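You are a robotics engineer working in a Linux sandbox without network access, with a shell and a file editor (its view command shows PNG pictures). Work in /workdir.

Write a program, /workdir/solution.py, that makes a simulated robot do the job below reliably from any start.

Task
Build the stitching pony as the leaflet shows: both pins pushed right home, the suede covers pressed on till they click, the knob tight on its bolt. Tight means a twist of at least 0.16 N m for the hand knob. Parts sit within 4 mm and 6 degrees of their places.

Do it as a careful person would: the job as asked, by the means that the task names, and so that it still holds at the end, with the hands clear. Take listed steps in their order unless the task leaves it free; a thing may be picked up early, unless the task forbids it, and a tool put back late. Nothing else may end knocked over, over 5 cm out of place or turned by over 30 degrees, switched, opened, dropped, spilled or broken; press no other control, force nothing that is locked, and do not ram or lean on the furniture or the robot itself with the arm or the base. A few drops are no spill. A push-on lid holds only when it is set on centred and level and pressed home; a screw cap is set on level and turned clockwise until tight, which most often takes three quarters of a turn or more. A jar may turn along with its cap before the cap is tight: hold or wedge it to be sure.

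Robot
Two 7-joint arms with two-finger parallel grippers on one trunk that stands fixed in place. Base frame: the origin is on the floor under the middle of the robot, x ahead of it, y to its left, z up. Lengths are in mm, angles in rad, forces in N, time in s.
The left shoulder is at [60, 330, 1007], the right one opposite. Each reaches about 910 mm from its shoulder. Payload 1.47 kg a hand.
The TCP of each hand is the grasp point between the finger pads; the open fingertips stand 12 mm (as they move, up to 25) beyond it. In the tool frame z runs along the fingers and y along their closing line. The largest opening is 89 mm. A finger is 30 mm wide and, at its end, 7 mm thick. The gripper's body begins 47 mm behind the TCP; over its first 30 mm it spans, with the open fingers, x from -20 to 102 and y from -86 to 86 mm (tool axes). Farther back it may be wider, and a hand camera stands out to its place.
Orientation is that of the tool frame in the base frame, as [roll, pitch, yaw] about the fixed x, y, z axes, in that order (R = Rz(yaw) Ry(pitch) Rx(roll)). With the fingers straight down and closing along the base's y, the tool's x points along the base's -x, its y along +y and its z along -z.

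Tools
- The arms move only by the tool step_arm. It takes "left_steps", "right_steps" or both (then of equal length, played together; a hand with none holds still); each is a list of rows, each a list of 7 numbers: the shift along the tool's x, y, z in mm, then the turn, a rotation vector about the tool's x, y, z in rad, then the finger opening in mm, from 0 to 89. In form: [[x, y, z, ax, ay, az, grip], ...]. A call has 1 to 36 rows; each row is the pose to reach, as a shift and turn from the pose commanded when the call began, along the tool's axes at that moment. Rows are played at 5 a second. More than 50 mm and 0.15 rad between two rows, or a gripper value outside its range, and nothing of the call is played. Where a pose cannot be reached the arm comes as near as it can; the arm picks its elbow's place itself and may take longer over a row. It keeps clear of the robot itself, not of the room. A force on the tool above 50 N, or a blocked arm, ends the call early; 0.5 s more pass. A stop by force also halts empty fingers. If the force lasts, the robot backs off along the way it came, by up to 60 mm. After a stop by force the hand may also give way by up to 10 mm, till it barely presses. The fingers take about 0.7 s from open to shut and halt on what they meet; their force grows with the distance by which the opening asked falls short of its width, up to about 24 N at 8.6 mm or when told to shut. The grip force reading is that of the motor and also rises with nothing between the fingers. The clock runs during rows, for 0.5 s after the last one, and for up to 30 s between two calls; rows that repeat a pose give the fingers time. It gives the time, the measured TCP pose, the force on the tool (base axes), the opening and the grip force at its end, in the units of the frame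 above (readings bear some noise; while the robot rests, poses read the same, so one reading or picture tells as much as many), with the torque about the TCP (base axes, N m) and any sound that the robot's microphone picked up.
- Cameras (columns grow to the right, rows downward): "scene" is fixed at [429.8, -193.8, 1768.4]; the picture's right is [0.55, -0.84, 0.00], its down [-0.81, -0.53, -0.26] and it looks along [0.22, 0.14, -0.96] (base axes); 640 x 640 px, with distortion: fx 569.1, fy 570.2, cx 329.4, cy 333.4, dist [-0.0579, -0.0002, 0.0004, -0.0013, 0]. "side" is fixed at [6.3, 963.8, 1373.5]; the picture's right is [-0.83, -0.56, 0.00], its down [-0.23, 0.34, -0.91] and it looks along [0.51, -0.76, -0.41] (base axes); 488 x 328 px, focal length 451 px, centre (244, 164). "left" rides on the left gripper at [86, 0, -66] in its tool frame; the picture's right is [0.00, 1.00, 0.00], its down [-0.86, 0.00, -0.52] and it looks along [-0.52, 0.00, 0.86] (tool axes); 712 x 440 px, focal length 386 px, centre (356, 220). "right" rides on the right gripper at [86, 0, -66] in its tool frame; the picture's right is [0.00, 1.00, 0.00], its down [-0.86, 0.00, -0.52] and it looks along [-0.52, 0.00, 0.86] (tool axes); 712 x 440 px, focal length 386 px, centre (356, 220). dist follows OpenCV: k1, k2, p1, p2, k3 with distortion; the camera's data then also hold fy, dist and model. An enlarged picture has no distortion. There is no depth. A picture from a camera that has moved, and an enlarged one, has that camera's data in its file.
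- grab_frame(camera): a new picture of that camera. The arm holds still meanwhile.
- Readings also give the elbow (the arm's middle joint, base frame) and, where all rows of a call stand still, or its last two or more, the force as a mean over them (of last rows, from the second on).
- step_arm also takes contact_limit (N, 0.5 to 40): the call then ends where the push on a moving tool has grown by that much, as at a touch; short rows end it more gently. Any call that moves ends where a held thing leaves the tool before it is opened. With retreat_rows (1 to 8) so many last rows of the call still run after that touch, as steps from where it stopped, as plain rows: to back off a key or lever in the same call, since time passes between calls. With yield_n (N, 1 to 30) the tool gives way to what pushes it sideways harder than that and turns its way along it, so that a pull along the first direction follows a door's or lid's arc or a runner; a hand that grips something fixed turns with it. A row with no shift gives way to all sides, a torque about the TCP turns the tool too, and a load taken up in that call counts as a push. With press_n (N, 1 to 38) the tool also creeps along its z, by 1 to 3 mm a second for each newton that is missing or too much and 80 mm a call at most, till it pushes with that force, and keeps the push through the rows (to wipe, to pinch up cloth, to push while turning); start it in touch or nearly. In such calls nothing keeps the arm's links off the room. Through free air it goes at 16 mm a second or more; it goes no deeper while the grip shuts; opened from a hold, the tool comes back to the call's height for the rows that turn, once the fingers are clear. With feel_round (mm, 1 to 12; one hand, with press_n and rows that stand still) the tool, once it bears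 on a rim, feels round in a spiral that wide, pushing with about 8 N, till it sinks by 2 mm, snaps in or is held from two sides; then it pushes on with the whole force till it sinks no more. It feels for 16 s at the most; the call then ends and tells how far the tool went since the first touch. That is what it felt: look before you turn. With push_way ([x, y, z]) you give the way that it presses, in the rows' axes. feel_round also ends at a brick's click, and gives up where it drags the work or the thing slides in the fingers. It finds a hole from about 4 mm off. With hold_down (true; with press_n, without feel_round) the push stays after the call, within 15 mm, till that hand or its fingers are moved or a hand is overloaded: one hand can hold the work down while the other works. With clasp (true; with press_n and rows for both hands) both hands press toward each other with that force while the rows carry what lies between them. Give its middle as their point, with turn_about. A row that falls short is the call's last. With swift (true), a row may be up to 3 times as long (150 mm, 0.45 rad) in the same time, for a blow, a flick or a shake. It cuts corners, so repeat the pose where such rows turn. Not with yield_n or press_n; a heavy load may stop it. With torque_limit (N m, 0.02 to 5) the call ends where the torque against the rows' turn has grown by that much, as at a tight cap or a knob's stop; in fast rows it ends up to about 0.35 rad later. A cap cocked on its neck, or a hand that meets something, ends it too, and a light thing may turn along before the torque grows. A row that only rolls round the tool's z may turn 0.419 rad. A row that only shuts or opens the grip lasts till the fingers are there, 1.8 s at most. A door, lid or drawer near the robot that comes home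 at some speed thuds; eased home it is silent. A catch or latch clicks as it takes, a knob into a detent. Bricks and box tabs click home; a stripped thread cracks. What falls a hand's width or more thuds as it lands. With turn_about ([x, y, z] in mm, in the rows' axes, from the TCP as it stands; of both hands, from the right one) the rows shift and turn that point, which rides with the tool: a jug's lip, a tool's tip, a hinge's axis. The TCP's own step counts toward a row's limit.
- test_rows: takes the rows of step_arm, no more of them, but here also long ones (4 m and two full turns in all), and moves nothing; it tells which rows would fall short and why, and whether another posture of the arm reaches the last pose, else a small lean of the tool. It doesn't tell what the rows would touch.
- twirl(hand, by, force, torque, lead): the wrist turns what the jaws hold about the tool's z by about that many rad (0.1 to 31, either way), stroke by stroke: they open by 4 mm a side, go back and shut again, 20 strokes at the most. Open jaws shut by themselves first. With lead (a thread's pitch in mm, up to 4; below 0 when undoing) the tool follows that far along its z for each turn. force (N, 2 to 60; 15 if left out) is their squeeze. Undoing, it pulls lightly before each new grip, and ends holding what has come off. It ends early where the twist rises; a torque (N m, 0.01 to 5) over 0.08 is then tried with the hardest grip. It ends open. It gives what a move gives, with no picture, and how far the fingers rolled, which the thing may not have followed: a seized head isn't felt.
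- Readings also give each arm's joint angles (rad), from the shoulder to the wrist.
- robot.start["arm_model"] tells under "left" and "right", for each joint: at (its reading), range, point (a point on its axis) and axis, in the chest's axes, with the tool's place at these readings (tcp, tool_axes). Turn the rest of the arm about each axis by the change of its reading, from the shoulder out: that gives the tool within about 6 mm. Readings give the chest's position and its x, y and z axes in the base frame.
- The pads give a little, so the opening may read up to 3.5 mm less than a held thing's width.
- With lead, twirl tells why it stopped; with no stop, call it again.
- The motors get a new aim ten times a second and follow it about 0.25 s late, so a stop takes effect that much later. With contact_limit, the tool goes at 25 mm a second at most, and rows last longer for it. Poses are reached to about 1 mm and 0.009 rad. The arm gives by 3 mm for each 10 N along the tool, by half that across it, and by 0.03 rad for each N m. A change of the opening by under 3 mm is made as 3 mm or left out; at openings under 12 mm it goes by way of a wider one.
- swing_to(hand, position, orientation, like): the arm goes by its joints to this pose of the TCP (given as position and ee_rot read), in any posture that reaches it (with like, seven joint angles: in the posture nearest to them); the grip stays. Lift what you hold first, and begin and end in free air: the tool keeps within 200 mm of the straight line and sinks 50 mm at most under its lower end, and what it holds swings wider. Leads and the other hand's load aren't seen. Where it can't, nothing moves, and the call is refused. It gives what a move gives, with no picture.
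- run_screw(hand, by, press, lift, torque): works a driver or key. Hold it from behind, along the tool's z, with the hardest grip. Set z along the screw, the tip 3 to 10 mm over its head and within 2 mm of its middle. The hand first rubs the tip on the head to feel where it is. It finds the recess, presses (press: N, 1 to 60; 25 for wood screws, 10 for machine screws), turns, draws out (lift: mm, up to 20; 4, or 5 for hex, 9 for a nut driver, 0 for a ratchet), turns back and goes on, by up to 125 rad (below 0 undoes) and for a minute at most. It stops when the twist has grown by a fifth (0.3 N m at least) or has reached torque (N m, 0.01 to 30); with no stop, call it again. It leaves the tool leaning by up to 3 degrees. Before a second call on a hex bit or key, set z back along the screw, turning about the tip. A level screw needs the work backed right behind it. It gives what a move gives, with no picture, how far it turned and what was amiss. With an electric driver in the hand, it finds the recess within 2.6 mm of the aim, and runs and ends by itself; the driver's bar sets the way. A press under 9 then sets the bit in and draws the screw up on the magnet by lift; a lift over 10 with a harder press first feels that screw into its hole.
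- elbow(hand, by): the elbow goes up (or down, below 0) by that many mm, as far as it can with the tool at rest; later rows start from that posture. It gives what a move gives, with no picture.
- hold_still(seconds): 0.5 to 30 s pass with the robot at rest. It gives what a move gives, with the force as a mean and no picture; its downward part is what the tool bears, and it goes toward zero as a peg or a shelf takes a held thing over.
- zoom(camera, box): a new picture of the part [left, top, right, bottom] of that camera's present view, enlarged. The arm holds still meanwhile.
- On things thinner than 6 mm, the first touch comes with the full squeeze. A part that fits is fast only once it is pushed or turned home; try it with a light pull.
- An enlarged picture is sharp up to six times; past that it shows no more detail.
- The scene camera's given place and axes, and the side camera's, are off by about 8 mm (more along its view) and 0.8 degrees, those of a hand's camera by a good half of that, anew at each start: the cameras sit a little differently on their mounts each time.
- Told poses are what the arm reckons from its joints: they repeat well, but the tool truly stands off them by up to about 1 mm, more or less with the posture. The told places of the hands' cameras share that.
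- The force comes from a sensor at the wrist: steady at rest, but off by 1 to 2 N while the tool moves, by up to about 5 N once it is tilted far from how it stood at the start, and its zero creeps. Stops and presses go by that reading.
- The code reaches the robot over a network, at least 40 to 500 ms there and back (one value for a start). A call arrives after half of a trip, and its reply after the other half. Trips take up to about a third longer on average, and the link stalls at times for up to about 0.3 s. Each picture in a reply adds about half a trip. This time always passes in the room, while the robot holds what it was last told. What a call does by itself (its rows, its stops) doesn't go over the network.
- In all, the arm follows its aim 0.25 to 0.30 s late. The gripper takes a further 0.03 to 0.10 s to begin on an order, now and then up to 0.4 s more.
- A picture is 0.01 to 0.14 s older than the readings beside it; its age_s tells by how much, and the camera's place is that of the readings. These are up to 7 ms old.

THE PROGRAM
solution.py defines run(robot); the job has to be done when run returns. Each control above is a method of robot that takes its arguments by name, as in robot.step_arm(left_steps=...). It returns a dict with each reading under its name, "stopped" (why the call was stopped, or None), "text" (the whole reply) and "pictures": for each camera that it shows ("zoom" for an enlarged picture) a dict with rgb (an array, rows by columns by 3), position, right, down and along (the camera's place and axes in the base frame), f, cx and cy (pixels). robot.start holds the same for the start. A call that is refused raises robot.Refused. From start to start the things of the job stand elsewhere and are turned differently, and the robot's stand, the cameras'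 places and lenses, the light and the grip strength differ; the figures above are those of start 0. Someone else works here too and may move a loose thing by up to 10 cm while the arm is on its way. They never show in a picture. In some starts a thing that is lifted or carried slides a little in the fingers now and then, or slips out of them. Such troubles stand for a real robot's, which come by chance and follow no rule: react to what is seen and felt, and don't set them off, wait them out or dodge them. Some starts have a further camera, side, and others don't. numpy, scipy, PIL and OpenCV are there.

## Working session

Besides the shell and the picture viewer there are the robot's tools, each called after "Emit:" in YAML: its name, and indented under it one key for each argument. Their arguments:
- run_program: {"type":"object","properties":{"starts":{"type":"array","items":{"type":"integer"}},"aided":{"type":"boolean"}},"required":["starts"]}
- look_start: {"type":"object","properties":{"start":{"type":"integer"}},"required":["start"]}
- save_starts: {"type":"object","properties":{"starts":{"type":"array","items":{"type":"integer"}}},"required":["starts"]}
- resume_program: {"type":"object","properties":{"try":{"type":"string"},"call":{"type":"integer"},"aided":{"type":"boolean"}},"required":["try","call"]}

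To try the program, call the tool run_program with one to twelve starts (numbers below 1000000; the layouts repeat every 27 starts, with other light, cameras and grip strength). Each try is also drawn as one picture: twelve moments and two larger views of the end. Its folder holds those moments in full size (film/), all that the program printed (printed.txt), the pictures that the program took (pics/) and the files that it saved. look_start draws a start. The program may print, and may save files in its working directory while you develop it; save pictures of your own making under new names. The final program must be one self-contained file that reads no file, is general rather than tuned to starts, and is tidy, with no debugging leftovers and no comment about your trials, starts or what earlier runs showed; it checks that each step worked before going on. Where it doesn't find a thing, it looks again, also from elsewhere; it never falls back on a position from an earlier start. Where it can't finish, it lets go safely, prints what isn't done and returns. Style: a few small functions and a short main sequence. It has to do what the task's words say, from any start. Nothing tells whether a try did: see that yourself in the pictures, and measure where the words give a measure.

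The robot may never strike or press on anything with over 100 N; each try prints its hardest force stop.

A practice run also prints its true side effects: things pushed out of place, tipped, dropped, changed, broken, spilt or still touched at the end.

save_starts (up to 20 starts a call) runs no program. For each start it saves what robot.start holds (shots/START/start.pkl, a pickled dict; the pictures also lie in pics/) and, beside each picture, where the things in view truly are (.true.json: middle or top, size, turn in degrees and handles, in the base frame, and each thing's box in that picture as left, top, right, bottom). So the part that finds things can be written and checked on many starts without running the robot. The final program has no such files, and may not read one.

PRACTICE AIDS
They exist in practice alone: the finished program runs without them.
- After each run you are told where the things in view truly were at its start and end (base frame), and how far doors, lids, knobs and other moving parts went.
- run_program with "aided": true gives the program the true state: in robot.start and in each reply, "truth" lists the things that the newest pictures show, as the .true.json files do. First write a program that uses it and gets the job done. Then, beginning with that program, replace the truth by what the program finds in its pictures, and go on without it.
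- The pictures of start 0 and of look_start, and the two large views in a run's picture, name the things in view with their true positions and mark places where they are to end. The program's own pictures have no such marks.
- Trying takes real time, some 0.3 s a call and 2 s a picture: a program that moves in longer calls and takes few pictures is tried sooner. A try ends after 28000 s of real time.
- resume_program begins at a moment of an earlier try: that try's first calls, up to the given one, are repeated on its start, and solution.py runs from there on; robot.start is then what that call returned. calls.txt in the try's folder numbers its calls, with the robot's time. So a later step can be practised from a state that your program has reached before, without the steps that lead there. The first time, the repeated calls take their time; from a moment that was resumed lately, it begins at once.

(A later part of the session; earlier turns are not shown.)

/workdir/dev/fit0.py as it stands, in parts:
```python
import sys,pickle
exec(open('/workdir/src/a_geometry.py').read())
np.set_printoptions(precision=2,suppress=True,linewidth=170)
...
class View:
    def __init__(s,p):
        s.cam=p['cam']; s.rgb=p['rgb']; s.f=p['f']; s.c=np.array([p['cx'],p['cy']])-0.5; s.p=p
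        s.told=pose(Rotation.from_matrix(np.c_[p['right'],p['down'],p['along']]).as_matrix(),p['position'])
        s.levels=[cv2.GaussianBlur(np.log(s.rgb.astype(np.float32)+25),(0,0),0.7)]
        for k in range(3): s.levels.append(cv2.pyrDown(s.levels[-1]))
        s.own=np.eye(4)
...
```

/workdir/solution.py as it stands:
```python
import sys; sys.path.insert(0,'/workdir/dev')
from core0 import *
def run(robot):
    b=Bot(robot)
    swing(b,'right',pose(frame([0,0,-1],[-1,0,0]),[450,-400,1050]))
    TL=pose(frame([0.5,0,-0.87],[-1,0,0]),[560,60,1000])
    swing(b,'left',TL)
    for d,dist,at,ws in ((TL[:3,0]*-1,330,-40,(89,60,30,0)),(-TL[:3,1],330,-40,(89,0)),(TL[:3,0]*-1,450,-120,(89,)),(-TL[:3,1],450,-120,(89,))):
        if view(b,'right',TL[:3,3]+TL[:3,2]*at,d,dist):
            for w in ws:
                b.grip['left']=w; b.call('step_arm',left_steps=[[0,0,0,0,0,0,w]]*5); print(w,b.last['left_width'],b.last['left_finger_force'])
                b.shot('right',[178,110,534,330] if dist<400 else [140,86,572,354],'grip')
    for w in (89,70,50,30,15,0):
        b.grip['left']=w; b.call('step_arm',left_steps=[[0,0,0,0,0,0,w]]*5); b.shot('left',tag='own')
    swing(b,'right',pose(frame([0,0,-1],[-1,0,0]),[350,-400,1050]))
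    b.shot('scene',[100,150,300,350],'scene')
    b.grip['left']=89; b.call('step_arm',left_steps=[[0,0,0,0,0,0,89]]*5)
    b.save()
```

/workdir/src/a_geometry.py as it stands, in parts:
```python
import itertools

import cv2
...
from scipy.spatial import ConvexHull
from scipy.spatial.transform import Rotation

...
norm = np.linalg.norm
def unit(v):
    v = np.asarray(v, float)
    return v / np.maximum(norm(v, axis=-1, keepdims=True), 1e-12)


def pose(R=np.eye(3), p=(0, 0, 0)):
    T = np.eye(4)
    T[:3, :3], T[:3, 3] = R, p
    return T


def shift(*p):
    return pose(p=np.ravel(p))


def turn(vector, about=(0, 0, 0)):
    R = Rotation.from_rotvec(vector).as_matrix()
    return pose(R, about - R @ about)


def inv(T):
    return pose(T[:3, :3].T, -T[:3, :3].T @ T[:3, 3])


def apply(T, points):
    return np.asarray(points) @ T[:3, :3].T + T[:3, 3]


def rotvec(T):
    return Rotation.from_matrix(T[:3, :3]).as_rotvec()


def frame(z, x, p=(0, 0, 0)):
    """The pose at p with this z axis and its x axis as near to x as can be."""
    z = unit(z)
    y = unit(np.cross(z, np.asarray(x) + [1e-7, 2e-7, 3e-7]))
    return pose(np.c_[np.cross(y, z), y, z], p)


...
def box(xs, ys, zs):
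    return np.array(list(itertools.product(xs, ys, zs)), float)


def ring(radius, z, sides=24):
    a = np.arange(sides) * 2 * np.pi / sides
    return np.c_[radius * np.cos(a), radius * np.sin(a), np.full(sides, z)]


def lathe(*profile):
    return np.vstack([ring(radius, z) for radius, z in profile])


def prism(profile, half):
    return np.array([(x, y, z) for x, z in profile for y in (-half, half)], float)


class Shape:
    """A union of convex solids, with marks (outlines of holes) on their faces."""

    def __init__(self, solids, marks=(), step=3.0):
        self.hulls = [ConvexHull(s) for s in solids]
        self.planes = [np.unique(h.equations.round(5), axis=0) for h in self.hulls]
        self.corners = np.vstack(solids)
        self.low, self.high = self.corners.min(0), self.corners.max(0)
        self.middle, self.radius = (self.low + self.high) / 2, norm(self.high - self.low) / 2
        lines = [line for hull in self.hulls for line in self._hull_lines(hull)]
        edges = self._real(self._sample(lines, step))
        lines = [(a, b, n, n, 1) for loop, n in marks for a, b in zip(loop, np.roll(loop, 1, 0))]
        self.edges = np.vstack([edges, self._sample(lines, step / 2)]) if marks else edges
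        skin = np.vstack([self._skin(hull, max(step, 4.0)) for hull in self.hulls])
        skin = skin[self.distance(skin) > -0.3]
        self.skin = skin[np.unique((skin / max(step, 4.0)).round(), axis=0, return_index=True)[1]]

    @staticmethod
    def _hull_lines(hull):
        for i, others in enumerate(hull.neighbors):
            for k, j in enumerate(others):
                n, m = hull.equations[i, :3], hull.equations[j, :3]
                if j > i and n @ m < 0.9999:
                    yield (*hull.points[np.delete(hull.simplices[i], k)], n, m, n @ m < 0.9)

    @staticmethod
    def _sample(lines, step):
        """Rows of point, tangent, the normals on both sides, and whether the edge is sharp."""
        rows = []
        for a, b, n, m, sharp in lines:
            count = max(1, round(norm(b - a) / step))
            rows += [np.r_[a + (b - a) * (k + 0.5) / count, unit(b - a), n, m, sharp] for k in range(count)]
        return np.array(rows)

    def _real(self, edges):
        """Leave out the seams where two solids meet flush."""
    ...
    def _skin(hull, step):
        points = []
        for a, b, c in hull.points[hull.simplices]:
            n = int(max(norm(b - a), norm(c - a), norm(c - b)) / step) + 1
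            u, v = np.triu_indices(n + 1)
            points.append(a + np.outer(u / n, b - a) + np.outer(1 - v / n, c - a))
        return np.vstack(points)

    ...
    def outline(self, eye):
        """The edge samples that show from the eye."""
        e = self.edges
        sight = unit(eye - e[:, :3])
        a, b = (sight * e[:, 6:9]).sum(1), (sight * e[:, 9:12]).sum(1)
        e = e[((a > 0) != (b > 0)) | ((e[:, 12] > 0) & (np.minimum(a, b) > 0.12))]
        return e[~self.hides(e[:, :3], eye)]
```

View /tmp/a.png

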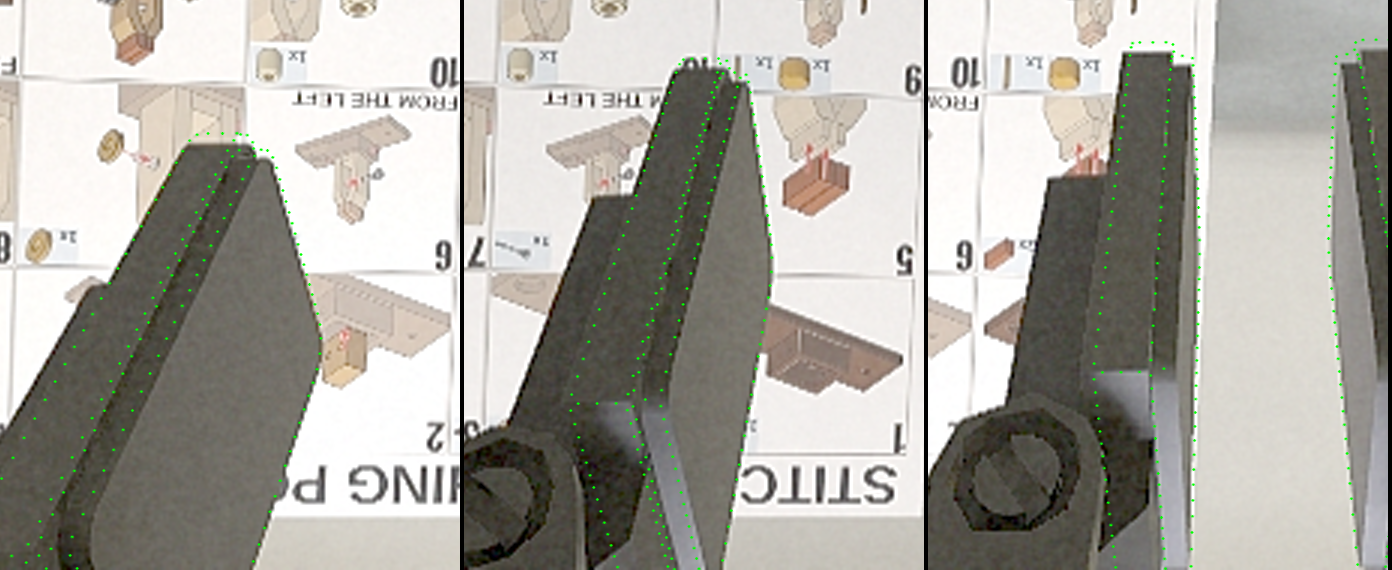

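```bash
cd /workdir; python3 - <<'EOF'
s=open('src/a_geometry.py').read()
s=s.replace("import itertools\n","import functools\nimport itertools\n")
old=s[s.index("        lines = [line for hull in self.hulls"):s.index("    @staticmethod\n    def _hull_lines")]
new='''        self.marks, self.step = marks, step

    @functools.cached_property
    def edges(self):
        """Rows of point, tangent, the normals on both sides, and whether the edge is sharp."""
        lines = [line for hull in self.hulls for line in self._hull_lines(hull)]
        edges = self._real(self._sample(lines, self.step))
        lines = [(a, b, n, n, 1) for loop, n in self.marks for a, b in zip(loop, np.roll(loop, 1, 0))]
        return np.vstack([edges, self._sample(lines, self.step)]) if lines else edges

    @functools.cached_property
    def skin(self):
        """Points spread over the surface."""
        step = max(self.step, 4.0)
        skin = np.vstack([h.points[h.vertices] for h in self.hulls] + [self._skin(h, step) for h in self.hulls])
        skin = skin[self.distance(skin) > -0.3]
        return skin[np.sort(np.unique((skin / step).round(), axis=0, return_index=True)[1])]

'''
s=s.replace(old,new).replace('''        """Rows of point, tangent, the normals on both sides, and whether the edge is sharp."""
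        rows = []''','''        rows = []''')
s=s.replace("class Shape:",'''def mark(loop, normal, at):
    """The outline of a hole in the face with this normal."""
    return apply(frame(normal, Y, at), loop), np.asarray(normal, float)


def oblong(a, b):
    return np.array([(-a, -b, 0), (a, -b, 0), (a, b, 0), (-a, b, 0)], float)


class Shape:''')
s+='''

class Balls:
    """A union of spheres, to stand for an arm."""

    def __init__(self, centres, radii):
        self.centres, self.radii = centres, radii
        self.low, self.high = (centres - radii[:, None]).min(0), (centres + radii[:, None]).max(0)
        self.middle, self.radius = (self.low + self.high) / 2, norm(self.high - self.low) / 2

    def distance(self, points):
        return (cdist(self.centres, points) - self.radii[:, None]).min(0)

    def hides(self, points, eye, margin=0.0):
        sight, offset = points - eye, self.centres - eye
        along = offset @ unit(sight).T
        aside = (offset**2).sum(1)[:, None] - along**2
        return ((aside < (self.radii[:, None] + margin) ** 2) & (along > 0) & (along < norm(sight, axis=1))).any(0)


class Thing:
    def __init__(self, kind, T, shape=None):
        self.kind, self.T, self.shape = kind, T, shape or SHAPES[kind]

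    @property
    def middle(self):
        return apply(self.T, self.shape.middle)

    def at(self, T):
        return Thing(self.kind, T, self.shape)

    def hides(self, points, eye, margin):
        back = inv(self.T)
        return self.shape.hides(apply(back, points), apply(back, eye), margin)


def gap(points, things, cap=30.0, table=True):
    """How far the points are from the things and the table, up to the cap."""
    flat = points.reshape(-1, 3)
    gaps = np.minimum(flat[:, 2] - TABLE if table else np.full(len(flat), cap), cap)
    low, high = flat.min(0), flat.max(0)
    for thing in things:
        shape, middle = thing.shape, thing.middle
        if norm(np.clip(middle, low, high) - middle) < shape.radius + cap:
            local = (flat - thing.T[:3, 3]) @ thing.T[:3, :3]
            inside = np.abs(local - shape.middle) < (shape.high - shape.low) / 2 + cap
            near = np.flatnonzero(inside[:, 0] & inside[:, 1] & inside[:, 2])
            if len(near):
                gaps[near] = np.minimum(gaps[near], shape.distance(local[near]))
    return gaps.reshape(points.shape[:-1])


def carry(poses, points):
    """The points at each of the poses."""
    poses = np.asarray(poses)
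    return points @ np.swapaxes(poses[..., :3, :3], -1, -2) + poses[..., None, :3, 3]
'''
s=s.replace("from scipy.spatial.transform","from scipy.spatial.distance import cdist\nfrom scipy.spatial.transform")
open('src/a_geometry.py','w').write(s)
EOF
cat > src/b_parts.py <<'EOF'


# ---------------------------------------------------------------- the parts and the gripper (mm)

TABLE = 740.0
SIDES = (1, -1)
HALF_TURN = turn(np.pi * Z)


def block(x, y, dx, dy, top, foot=9):
    return box((x - dx / 2, x + dx / 2), (y - dy / 2, y + dy / 2), (foot, top))


def walls(x, y, outer, inner, top, foot=9):
    (a, b), (c, d) = outer, inner
    return [block(x, y + s * (b + d) / 4, a, (b - d) / 2, top, foot) for s in SIDES] + [
        block(x + s * (a + c) / 4, y, (a - c) / 2, d, top, foot) for s in SIDES]


def cradle(x, y, slot, floor):
    return [block(x, y, 8, slot + 8, floor)] + [block(x, y + s * (slot / 2 + 2), 8, 4, floor + 6, floor) for s in SIDES]


def bores(radius, x, y, z):
    return [mark(ring(radius, 0, 12), s * X, (s * x, k * y, z)) for s in SIDES for k in SIDES]


SHAPES = {
    "base": Shape(
        [block(0, 0, 260, 90, 18, 0), *walls(0, 0, (87.1, 75.5), (63.3, 50.7), 57.9, 18)]
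        + [block(s * 23.55, 0, 16.2, 50.7, 25.8, 18) for s in SIDES],
        [mark(ring(5.1, 0, 12), Z, (-100, 0, 18)), mark(ring(19, 0), Z, (100, 0, 18))]
        + [mark(ring(5, 0, 12), s * k * X, (s * x, -12 * s, 43)) for s in SIDES for k, x in ((1, 43.55), (-1, 31.65))]),
    "spacer": Shape([np.r_[block(0, 0, 30, 50, 56, 4), block(0, 0, 28, 48, 0, 0)]], bores(4.8, 15, 12, 25)),
    "jaw": Shape(
        [np.r_[block(0, 0, 16, 50, 130, 4), block(0, 0, 13.4, 47.4, 0, 0)],
         prism([(-8, 130), (8, 130), (22, 164), (22, 170), (6, 170), (-8, 146)], 25),
         np.r_[block(14, 0, 8, 48, 188.5, 170), block(14, 0, 5, 46, 190, 190)]],
        bores(4.8, 8, 12, 17) + [mark(oblong(5.3, 5.3), s * X, (s * 8, 0, 100)) for s in SIDES]),
    "pin": Shape([lathe((8, -20), (9, -19), (9, 0)), lathe((4, 0), (4, 66.5), (1.8, 74))], step=2),
    "cover": Shape([block(0, 0, 14.5, 54.5, 24.4, 0)], [mark(oblong(24.4, 4.5), -Z, (0, 0, 0))], step=2),
    "bolt": Shape([lathe((10, -10), (11, -9), (11, 0)), block(0, 0, 10.1, 10.1, 12, 0),
                   lathe((4, 12), (4, 84.5), (3, 85.5))], step=2),
    "washer": Shape([lathe((13.7, -2.8), (13.7, 2.8))], [mark(ring(4.6, 0), s * Z, s * 2.8 * Z) for s in SIDES], step=2),
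    "knob": Shape(
        [lathe((9.5, 0), (9.5, 10)), lathe((15.7, 10), (15.7, 27))]
        + [np.r_[ring(4, 10.1, 16), ring(4, 26.9, 16)] + p for p in ring(14, 0, 6)],
        [mark(ring(4.2, 0), Z, 27 * Z), mark(ring(4.2, 0), -Z, 0 * Z)], step=2),
    "post": Shape([lathe((4.2, 0), (5, 0.8), (5, 69.2), (4.2, 70))], step=2),
    "wax": Shape([lathe((17.5, 0), (17.9, 1), (17.9, 24), (16, 26))], step=2),
    "reel": Shape([lathe((16.8, 0), (18.5, 2.7), (18.5, 43.3), (16.8, 46))],
                  [mark(ring(r, 0), s * Z, (23 + 23 * s) * Z) for r in (5.4, 9.2) for s in SIDES], step=2),
    "jaw board": Shape(
        [block(0, 0, 240, 260, 9, 0), *walls(-70, 85, (34, 68), (18, 52), 37), *walls(20, 85, (34, 68), (18, 52), 37),
         block(85, 85, 7, 40, 19), block(85, 0, 7, 40, 19), *cradle(-70, -25, 9, 20), *cradle(-20, -25, 9, 20),
         *cradle(-40, -95, 12, 19), *cradle(15, -95, 9, 20)], step=5),
    "parts board": Shape(
        [block(0, 0, 240, 260, 9, 0), *walls(-75, -15, (15, 37), (7, 29), 16), block(0, -15, 7, 7, 15),
         block(80, -15, 28, 28, 29), block(80, 85, 8, 8, 15), *cradle(13, -95, 9, 20), *cradle(63, -95, 9, 20)], step=5),
}


def fingertip(width):
    """How far the fingertips stand beyond the TCP: they swing forward as they shut."""
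    return np.sqrt(55**2 - (width / 2 - 9) ** 2) - 30.2


def pads(width):
    """The finger plates and their pads, as the hand's own camera sees them."""
    tip, arc = fingertip(width), np.linspace(0, np.pi / 2, 5)
    solids = []
    for half, end, ys in ((16, tip, (2, 6)), (15, tip - 1, (0, 2))):
        rim = [(s * (half - 5 + 5 * np.cos(a)), end - 5 + 5 * np.sin(a)) for s in SIDES for a in arc]
        rim += [(s * half, tip - 41) for s in SIDES]
        solids += [np.array([(x, s * (width / 2 + y), z) for x, z in rim for y in ys]) for s in SIDES]
    return solids


@functools.cache
def fingers(width):
    tip, y = fingertip(width), width / 2
    solids = pads(width)
    for s in SIDES:
        solids += [box((-8.5, 8.5), (s * (y + 6), s * (y + 11)), (tip - 41, tip - 6)),
                   box((-14, 14), (s * (y + 3), s * (y + 20)), (tip - 56, tip - 37))]
    return Shape(solids)


@functools.cache
def palm(width):
    tip, y = fingertip(width), width / 2
    links = [np.r_[box((-14, 14), (s * (y + 3), s * (y + 34)), (tip - 68, tip - 52)),
                   box((-9, 9), (s * 15, s * (y + 41)), (-97, -78))] for s in SIDES]
    body = np.r_[box((-20, 30), (-40, 40), (-47,)), box((-26, 32), (-52, 52), (-80,)), ring(41, -150, 12)]
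    camera = prism([(73, -72), (96, -59), (109, -84), (85, -100)], 15)
    strut = prism([(33, -115), (33, -128), (86, -94), (80, -85)], 6)
    wrist = np.r_[ring(41, -150, 12), ring(41, -200, 12)]
    return Shape([*links, body, camera, strut, wrist, box((-57, -28), (-18, 18), (-122, -78))], step=10)


@functools.cache
def hand_points(width, sparse=False):
    """Points on the gripper, and the extra room that each should keep."""
    sets = [s.skin if not sparse else s.skin[np.unique((s.skin / k).round(), axis=0, return_index=True)[1]]
            for s, k in ((fingers(width), 16), (palm(width), 40))]
    return np.vstack(sets), np.r_[np.zeros(len(sets[0])), np.full(len(sets[1]), 3.0)]
EOF
cat > src/c_vision.py <<'EOF'


# ---------------------------------------------------------------- fitting shapes to pictures

class View:
    """A picture without distortion. Its lens is a Thing whose pose corrects the camera's told place."""

    def __init__(self, picture, lens, blockers=()):
        self.rgb, self.f, self.lens, self.blockers = picture["rgb"], picture["f"], lens, list(blockers)
        self.centre = np.array([picture["cx"], picture["cy"]]) - 0.5
        axes = np.c_[picture["right"], picture["down"], picture["along"]]
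        self.told = pose(Rotation.from_matrix(axes).as_matrix(), picture["position"])
        self.levels = [cv2.GaussianBlur(self.rgb.astype(np.float32), (0, 0), 0.7)]
        for _ in range(3):
            self.levels.append(cv2.pyrDown(self.levels[-1]))

    @property
    def T(self):
        return self.told @ self.lens.T

    @property
    def eye(self):
        return self.T[:3, 3]

    def project(self, points):
        local = apply(inv(self.T), points)
        return self.f * local[..., :2] / np.maximum(local[..., 2:], 1) + self.centre, local[..., 2]

    def rays(self, pixels):
        flat = (np.asarray(pixels) - self.centre) / self.f
        return unit(np.concatenate([flat, np.ones_like(flat[..., :1])], -1)) @ self.T[:3, :3].T

    def covers(self, pixels, border=0):
        height, width = self.rgb.shape[:2]
        u, v = pixels[..., 0], pixels[..., 1]
        return (u > border) & (v > border) & (u < width - 1 - border) & (v < height - 1 - border)


def in_sight(points, eye, things, margin=1.0):
    """Which points no thing hides from the eye."""
    seen, centre = np.ones(len(points), bool), points.mean(0)
    spread, sight = norm(points - centre, axis=1).max(), centre - eye
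    for thing in things:
        nearest = eye + sight * np.clip((thing.middle - eye) @ sight / (sight @ sight), 0, 1)
        if norm(thing.middle - nearest) < thing.shape.radius + spread + margin:
            seen &= ~thing.hides(points, eye, margin)
    return seen


def edge_offsets(view, pixels, tangents, reach):
    """How far (px) across each pixel's tangent the likeliest edge lies, and how sure that is."""
    level = int(np.clip(np.log2(reach / 6), 0, 3))
    scale, normals = 2**level, tangents[:, ::-1] * [1, -1]
    count = int(2 * reach / scale) + 3
    steps = np.arange(-count, count + 1) / 2
    lines = pixels[:, None] / scale + steps[:, None] * normals[:, None]
    profile = sum(cv2.remap(view.levels[level], (lines + k * tangents[:, None]).astype(np.float32), None,
                            cv2.INTER_CUBIC, borderMode=cv2.BORDER_REPLICATE) for k in (-1.5, 0, 1.5)) / 3
    slope = norm((profile[:, 2:] - profile[:, :-2]) / (profile.mean(1, keepdims=True) + 25), axis=2)
    before, here, after, steps = slope[:, :-2], slope[:, 1:-1], slope[:, 2:], steps[2:-2]
    merit = ((here >= after) & (here > before)) * np.sqrt(here) * np.exp(-(steps * scale / reach) ** 2)
    best = np.arange(len(pixels)), merit.argmax(1)
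    a, b, c = before[best], here[best], after[best]
    offsets = steps[best[1]] + np.clip((a - c) / np.minimum(a - 2 * b + c, -1e-6), -1, 1) / 4
    return offsets * scale, np.clip((b - 0.02) / 0.06, 0, 1) * (merit[best] > 0)


def match_edges(view, thing, reach, others):
    """For the thing's edges in sight: point, direction across, offset (mm), sureness and pixel size (mm)."""
    edges = thing.shape.outline(apply(inv(thing.T), view.eye))
    points = apply(thing.T, edges[:, :3])
    pixels, depth = view.project(points)
    keep = view.covers(pixels, 4) & (depth > 20)
    if keep.sum() > 2:
        keep &= in_sight(points, view.eye, others)
    if keep.sum() < 3:
        return None
    points, pixels, size = points[keep], pixels[keep], depth[keep] / view.f
    tangents = unit(view.project(points + 0.1 * edges[keep, 3:6] @ thing.T[:3, :3].T)[0] - pixels)
    offsets, sure = edge_offsets(view, pixels, tangents, max(2.5, reach / np.median(size)))
    normals = tangents[:, ::-1] * [1, -1]
    across = np.c_[normals, -((pixels - view.centre) * normals).sum(1) / view.f] @ view.T[:3, :3].T
    return points, across, offsets * size, sure, size


def trust(turns, shifts, T=np.eye(4)):
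    """The weight of a pose that is known to these standard deviations along the axes of T."""
    R = np.kron(np.eye(2), T[:3, :3])
    return R @ np.diag(np.r_[np.ones(3) * turns, np.ones(3) * shifts] ** -2.0) @ R.T


LOOSE = trust(0.15, 10)
LEVEL = trust((0.001, 0.001, 0.2), (10, 10, 0.7))
MOUNT = trust(0.015, 8)


def fit(free, views, reaches, others=()):
    """Move the free things and lenses, given with their trust, until their edges lie on the pictures' edges."""
    slots = {thing: slice(6 * k, 6 * k + 6) for k, thing in enumerate(free)}
    starts, prior = {thing: thing.at(thing.T) for thing in free}, block_diag(*free.values())
    bodies = [thing for thing in free if thing.kind != "lens"]
    for reach in reaches:
        rows = [np.zeros((1, len(prior) + 2))]
        for view in views:
            own = [(t, []) for t in getattr(view, "marks", ()) if view.lens in free]
            for thing, rest in own + [(t, [o for o in (*others, *bodies, *view.blockers) if o is not t]) for t in bodies]:
                if found := match_edges(view, thing, reach, rest):
                    points, across, offsets, sure, size = found
                    row = np.zeros((len(points), len(prior)))
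                    if thing in free:
                        row[:, slots[thing]] = np.c_[np.cross(points - thing.middle, across), across]
                    if view.lens in free:
                        R = view.told[:3, :3]
                        row[:, slots[view.lens]] = -np.c_[np.cross(points - view.eye, across) @ R, across @ R]
                    rows.append(np.c_[row, offsets, 0.1 * sure / (0.2**2 + size**2)])
        rows = np.vstack(rows)
        J, offsets, weights = rows[:, :-2], rows[:, -2], rows[:, -1]
        moved = np.concatenate([np.r_[rotvec(t.T @ inv(s.T)), t.middle - s.middle] for t, s in starts.items()])
        step = np.zeros(len(prior))
        for share in (1, 0.6, 0.4, 0.25, 0.25):
            JW = J.T * (weights / (1 + ((offsets - J @ step) / (reach * share)) ** 2) ** 2)
            step = np.linalg.solve(JW @ J + prior, JW @ offsets - prior @ moved)
        for thing, slot in slots.items():
            thing.T = shift(step[slot][3:]) @ turn(step[slot][:3], thing.middle) @ thing.T


def agreement(thing, views, others=()):
    """The share of the thing's edges in sight that the pictures confirm."""
    marks = [np.zeros(5)]
    for view in views:
        if found := match_edges(view, thing, 1.2, [o for o in (*others, *view.blockers) if o is not thing]):
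            _, _, offsets, sure, size = found
            marks.append(sure * np.exp(-((offsets / (0.6 + size)) ** 2)))
    return np.concatenate(marks).mean()
EOF
sed -i 's/^from scipy.ndimage import.*/from scipy.linalg import block_diag/' src/a_geometry.py
cat > src/e_kinematics.py <<'EOF'


# ---------------------------------------------------------------- the arms' kinematics

UPPER, FORE, WRIST = np.array([52.5, 0, 293]), np.array([-77.5, 0, 342.5]), np.array([-76, 0, 246.8])
FLANGE = np.diag([-1.0, -1.0, 1.0])
CAMERA = frame([-0.5173, 0, 0.8558], Y, [86, 0, -66])


def about_z(angle):
    c, s, o = np.cos(angle), np.sin(angle), np.zeros_like(angle)
    return np.stack([c, -s, o, s, c, o, o, o, o + 1], -1).reshape(np.shape(angle) + (3, 3))


def about_y(angle):
    c, s, o = np.cos(angle), np.sin(angle), np.zeros_like(angle)
    return np.stack([c, o, s, o, o + 1, o, -s, o, c], -1).reshape(np.shape(angle) + (3, 3))


class Chain:
    RADII = np.array([62, 62, 65, 65, 55, 52, 48, 48, 48, 48, 48, 48, 50, 48, 46, 44], float)

    def __init__(self, model, chest):
        self.shoulder = np.add(model["point"][0], chest)
        self.low, self.high = np.array(model["range"]).T
        self.signs = np.where(np.arange(7) % 2, 1, np.sign(model["axis"][0][2]))

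    def forward(self, joints):
        """The tool's poses, and the centres of the balls that cover the links."""
        q = np.moveaxis(joints * self.signs, -1, 0)
        upper = about_z(q[0]) @ about_y(q[1]) @ about_z(q[2])
        fore = upper @ about_y(q[3])
        hand = fore @ about_z(q[4]) @ about_y(q[5])
        elbow = self.shoulder + upper @ UPPER
        wrist = elbow + fore @ FORE
        tools = np.tile(np.eye(4), q[0].shape + (1, 1))
        tools[..., :3, :3], tools[..., :3, 3] = hand @ about_z(q[6]) @ FLANGE, wrist + hand @ WRIST
        balls = [self.shoulder + upper @ (0, 0, z) for z in (90, 190)]
        balls += [elbow + upper @ (0, 30 * s, 0) for s in SIDES] + [elbow + fore @ (-77.5, 0, z) for z in (70, 150)]
        balls += [wrist + hand @ (0, y * s, 0) - fore @ (0, 0, z) for s in SIDES for y, z in ((25, 130), (45, 65), (45, 0))]
        balls += [wrist + hand @ p for p in ((0, 0, 0), (-40, 0, 10), (-76, 0, 0), (-76, 0, 45))]
        return tools, np.stack(balls, -2)

    def inverse(self, T):
        """All postures that give the tool this pose, on a grid over the last joint."""
        q7 = np.linspace(-2.9, 2.9, 160)
        hand = T[:3, :3] @ FLANGE @ about_z(-q7)
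        wrist = T[:3, 3] - self.shoulder - hand @ WRIST
        cos = ((wrist**2).sum(1) - UPPER @ UPPER - FORE @ FORE) / (2 * norm(UPPER) * norm(FORE))
        q4 = np.arccos(unit(UPPER) @ unit(FORE)) + np.arccos(np.clip(cos, -1, 1))
        x, y, z = np.einsum("nij,ni->jn", hand, wrist)
        rise = (about_y(-q4) @ UPPER + FORE)[:, 2] / np.hypot(x, z)
        found = []
        for s, t in itertools.product(SIDES, SIDES):
            q6 = s * np.arccos(np.clip(rise, -1, 1)) - np.arctan2(x, z)
            q5 = np.pi - np.arctan2(y, np.cos(q6) * x + np.sin(q6) * z)
            R = hand @ about_y(-q6) @ about_z(-q5) @ about_y(-q4)
            q1, q3 = np.arctan2(t * R[:, 1, 2], t * R[:, 0, 2]), np.arctan2(t * R[:, 2, 1], -t * R[:, 2, 0])
            q = np.c_[q1, t * np.arccos(np.clip(R[:, 2, 2], -1, 1)), q3, q4, q5, q6, q7]
            found.append(q[(np.abs(cos) < 1) & (np.abs(rise) < 1)])
        joints = (np.vstack(found) * self.signs + np.pi) % (2 * np.pi) - np.pi
        fine = ((joints > self.low + 0.12) & (joints < self.high - 0.12)).all(1)
        return joints[fine & (np.abs(joints[:, 0]) < 2) & (joints[:, 3] > 0.55) & (np.abs(joints[:, 5] - 0.5) < 1.8)]

    def strain(self, tools):
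        """A quick price for tool poses near the end of the reach or pointing upward; infinite beyond it."""
        z = tools[..., :3, 2]
        axis = tools[..., :3, 3] - WRIST[2] * z - self.shoulder
        along = (axis * z).sum(-1)
        span = np.hypot(along, norm(axis - along[..., None] * z, axis=-1) + WRIST[0])
        price = np.maximum(span - 610, 0) / 20 + np.maximum(z[..., 2] + 0.3, 0) * 2 + np.maximum(-z[..., 0], 0)
        return np.where((span < 644) & (z[..., 2] < 0.3), price, np.inf)

    def awkwardness(self, joints, balls):
        limits = np.maximum(0.55 - np.minimum(joints - self.low, self.high - joints), 0).sum(-1)
        wrist = np.maximum(np.abs(joints[..., 5] - 0.6) - 1.3, 0)
        low_elbow = np.maximum(self.shoulder[2] + 90 - balls[..., 2:4, 2].mean(-1), 0)
        return 3 * limits + 2 * wrist + 3 * np.maximum(0.85 - joints[..., 3], 0) + low_elbow / 120
EOF
cat > dev/build.py <<'EOF'
import glob,sys
def source(extra=(),main=True):
    fs=sorted(glob.glob('/workdir/src/*.py'))
    if not main: fs=[f for f in fs if 'z_main' not in f]
    return ''.join(open(f).read() for f in fs)+''.join('\n\n'+open(f).read() for f in extra)
if __name__=='__main__':
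    open('/workdir/solution.py','w').write(source(sys.argv[1:]))
EOF
cat > /tmp/t1.py <<'EOF'
import sys,time,pickle; sys.path.insert(0,'/workdir/dev'); import build
t=time.time(); exec(build.source()); print(time.time()-t)
for k,s in SHAPES.items(): t=time.time(); print(k,len(s.edges),len(s.skin),sum(map(len,s.planes)),round(time.time()-t,2),end='; ')
t=time.time(); print(len(hand_points(50)[0]),len(hand_points(50,True)[0]),time.time()-t)
d=pickle.load(open('/workdir/shots/0/start.pkl','rb'))
for h in('left','right'):
    c=Chain(d['arm_model'][h],d['chest position']); q=np.array(d[h+'_joint angles']); T,b=c.forward(q); print(T[:3,3],d[h+'_position'],b[2:4].mean(0),d[h+'_elbow'])
    t=time.time(); Q=c.inverse(T); print(time.time()-t,len(Q),np.abs(Q-q).max(1).min(),np.abs(c.forward(Q)[0]-T).max())
EOF
python3 /tmp/t1.py
```

```text
0.46224427223205566
base 1140 5190 42 0.05; spacer 278 754 10 0.01; jaw 608 1722 28 0.02; pin 1296 259 100 0.05; cover 242 330 6 0.01; bolt 1216 268 106 0.04; washer 216 114 26 0.01; knob 824 335 160 0.05; post 960 154 74 0.03; wax 528 314 74 0.02; reel 864 582 74 0.03; jaw board 1044 6344 138 0.05; parts board 672 5611 84 0.03; 1785 86 0.025000333786010742
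[ 418.17708882  197.02033465 1082.59558337] [418.5, 197.6, 1082.6] [  29.43751445  370.56241771 1300.32589338] [28.9, 371.1, 1300.1]
0.0009055137634277344 71 0.03214100002567677 4.547473508864641e-13
[ 436.59280955 -155.19677022 1047.98595088] [436.7, -154.9, 1047.4] [  95.59125012 -413.47260053 1290.45547288] [96.0, -413.0, 1291.0]
0.0007262229919433594 67 0.019781423920904206 5.115907697472721e-13
```

```bash
cd /workdir; ls; wc -l src/*.py dev/*.py
```

```text
dev
pics
runs
shots
solution.py
src
start0
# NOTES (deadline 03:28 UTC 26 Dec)
Leaflet order: 1 base; 2 spacer into socket middle (holes low, along base axis); 3 two jaws (bent inward); 4 two pins from opposite ends;
5 two covers; 6 bolt from the post-hole end ("left"); 7 washer; 8 knob (hub first); 9 wax into recess + post into small hole; 10 reel on post.
Layouts (27): base any yaw; jaws standing/leaning/lying on things; covers lying; spacer sometimes lying; pins sometimes off cradle.
shots/0..19,27,28 saved (layouts 20..26 kept unseen so far). Table z=740, boards' top 749.
  227 src/a_geometry.py
  106 src/b_parts.py
  134 src/c_vision.py
   78 src/e_kinematics.py
    7 dev/build.py
   91 dev/core0.py
  114 dev/fit0.py
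   10 dev/mont.py
   10 dev/show.py
  777 total
```

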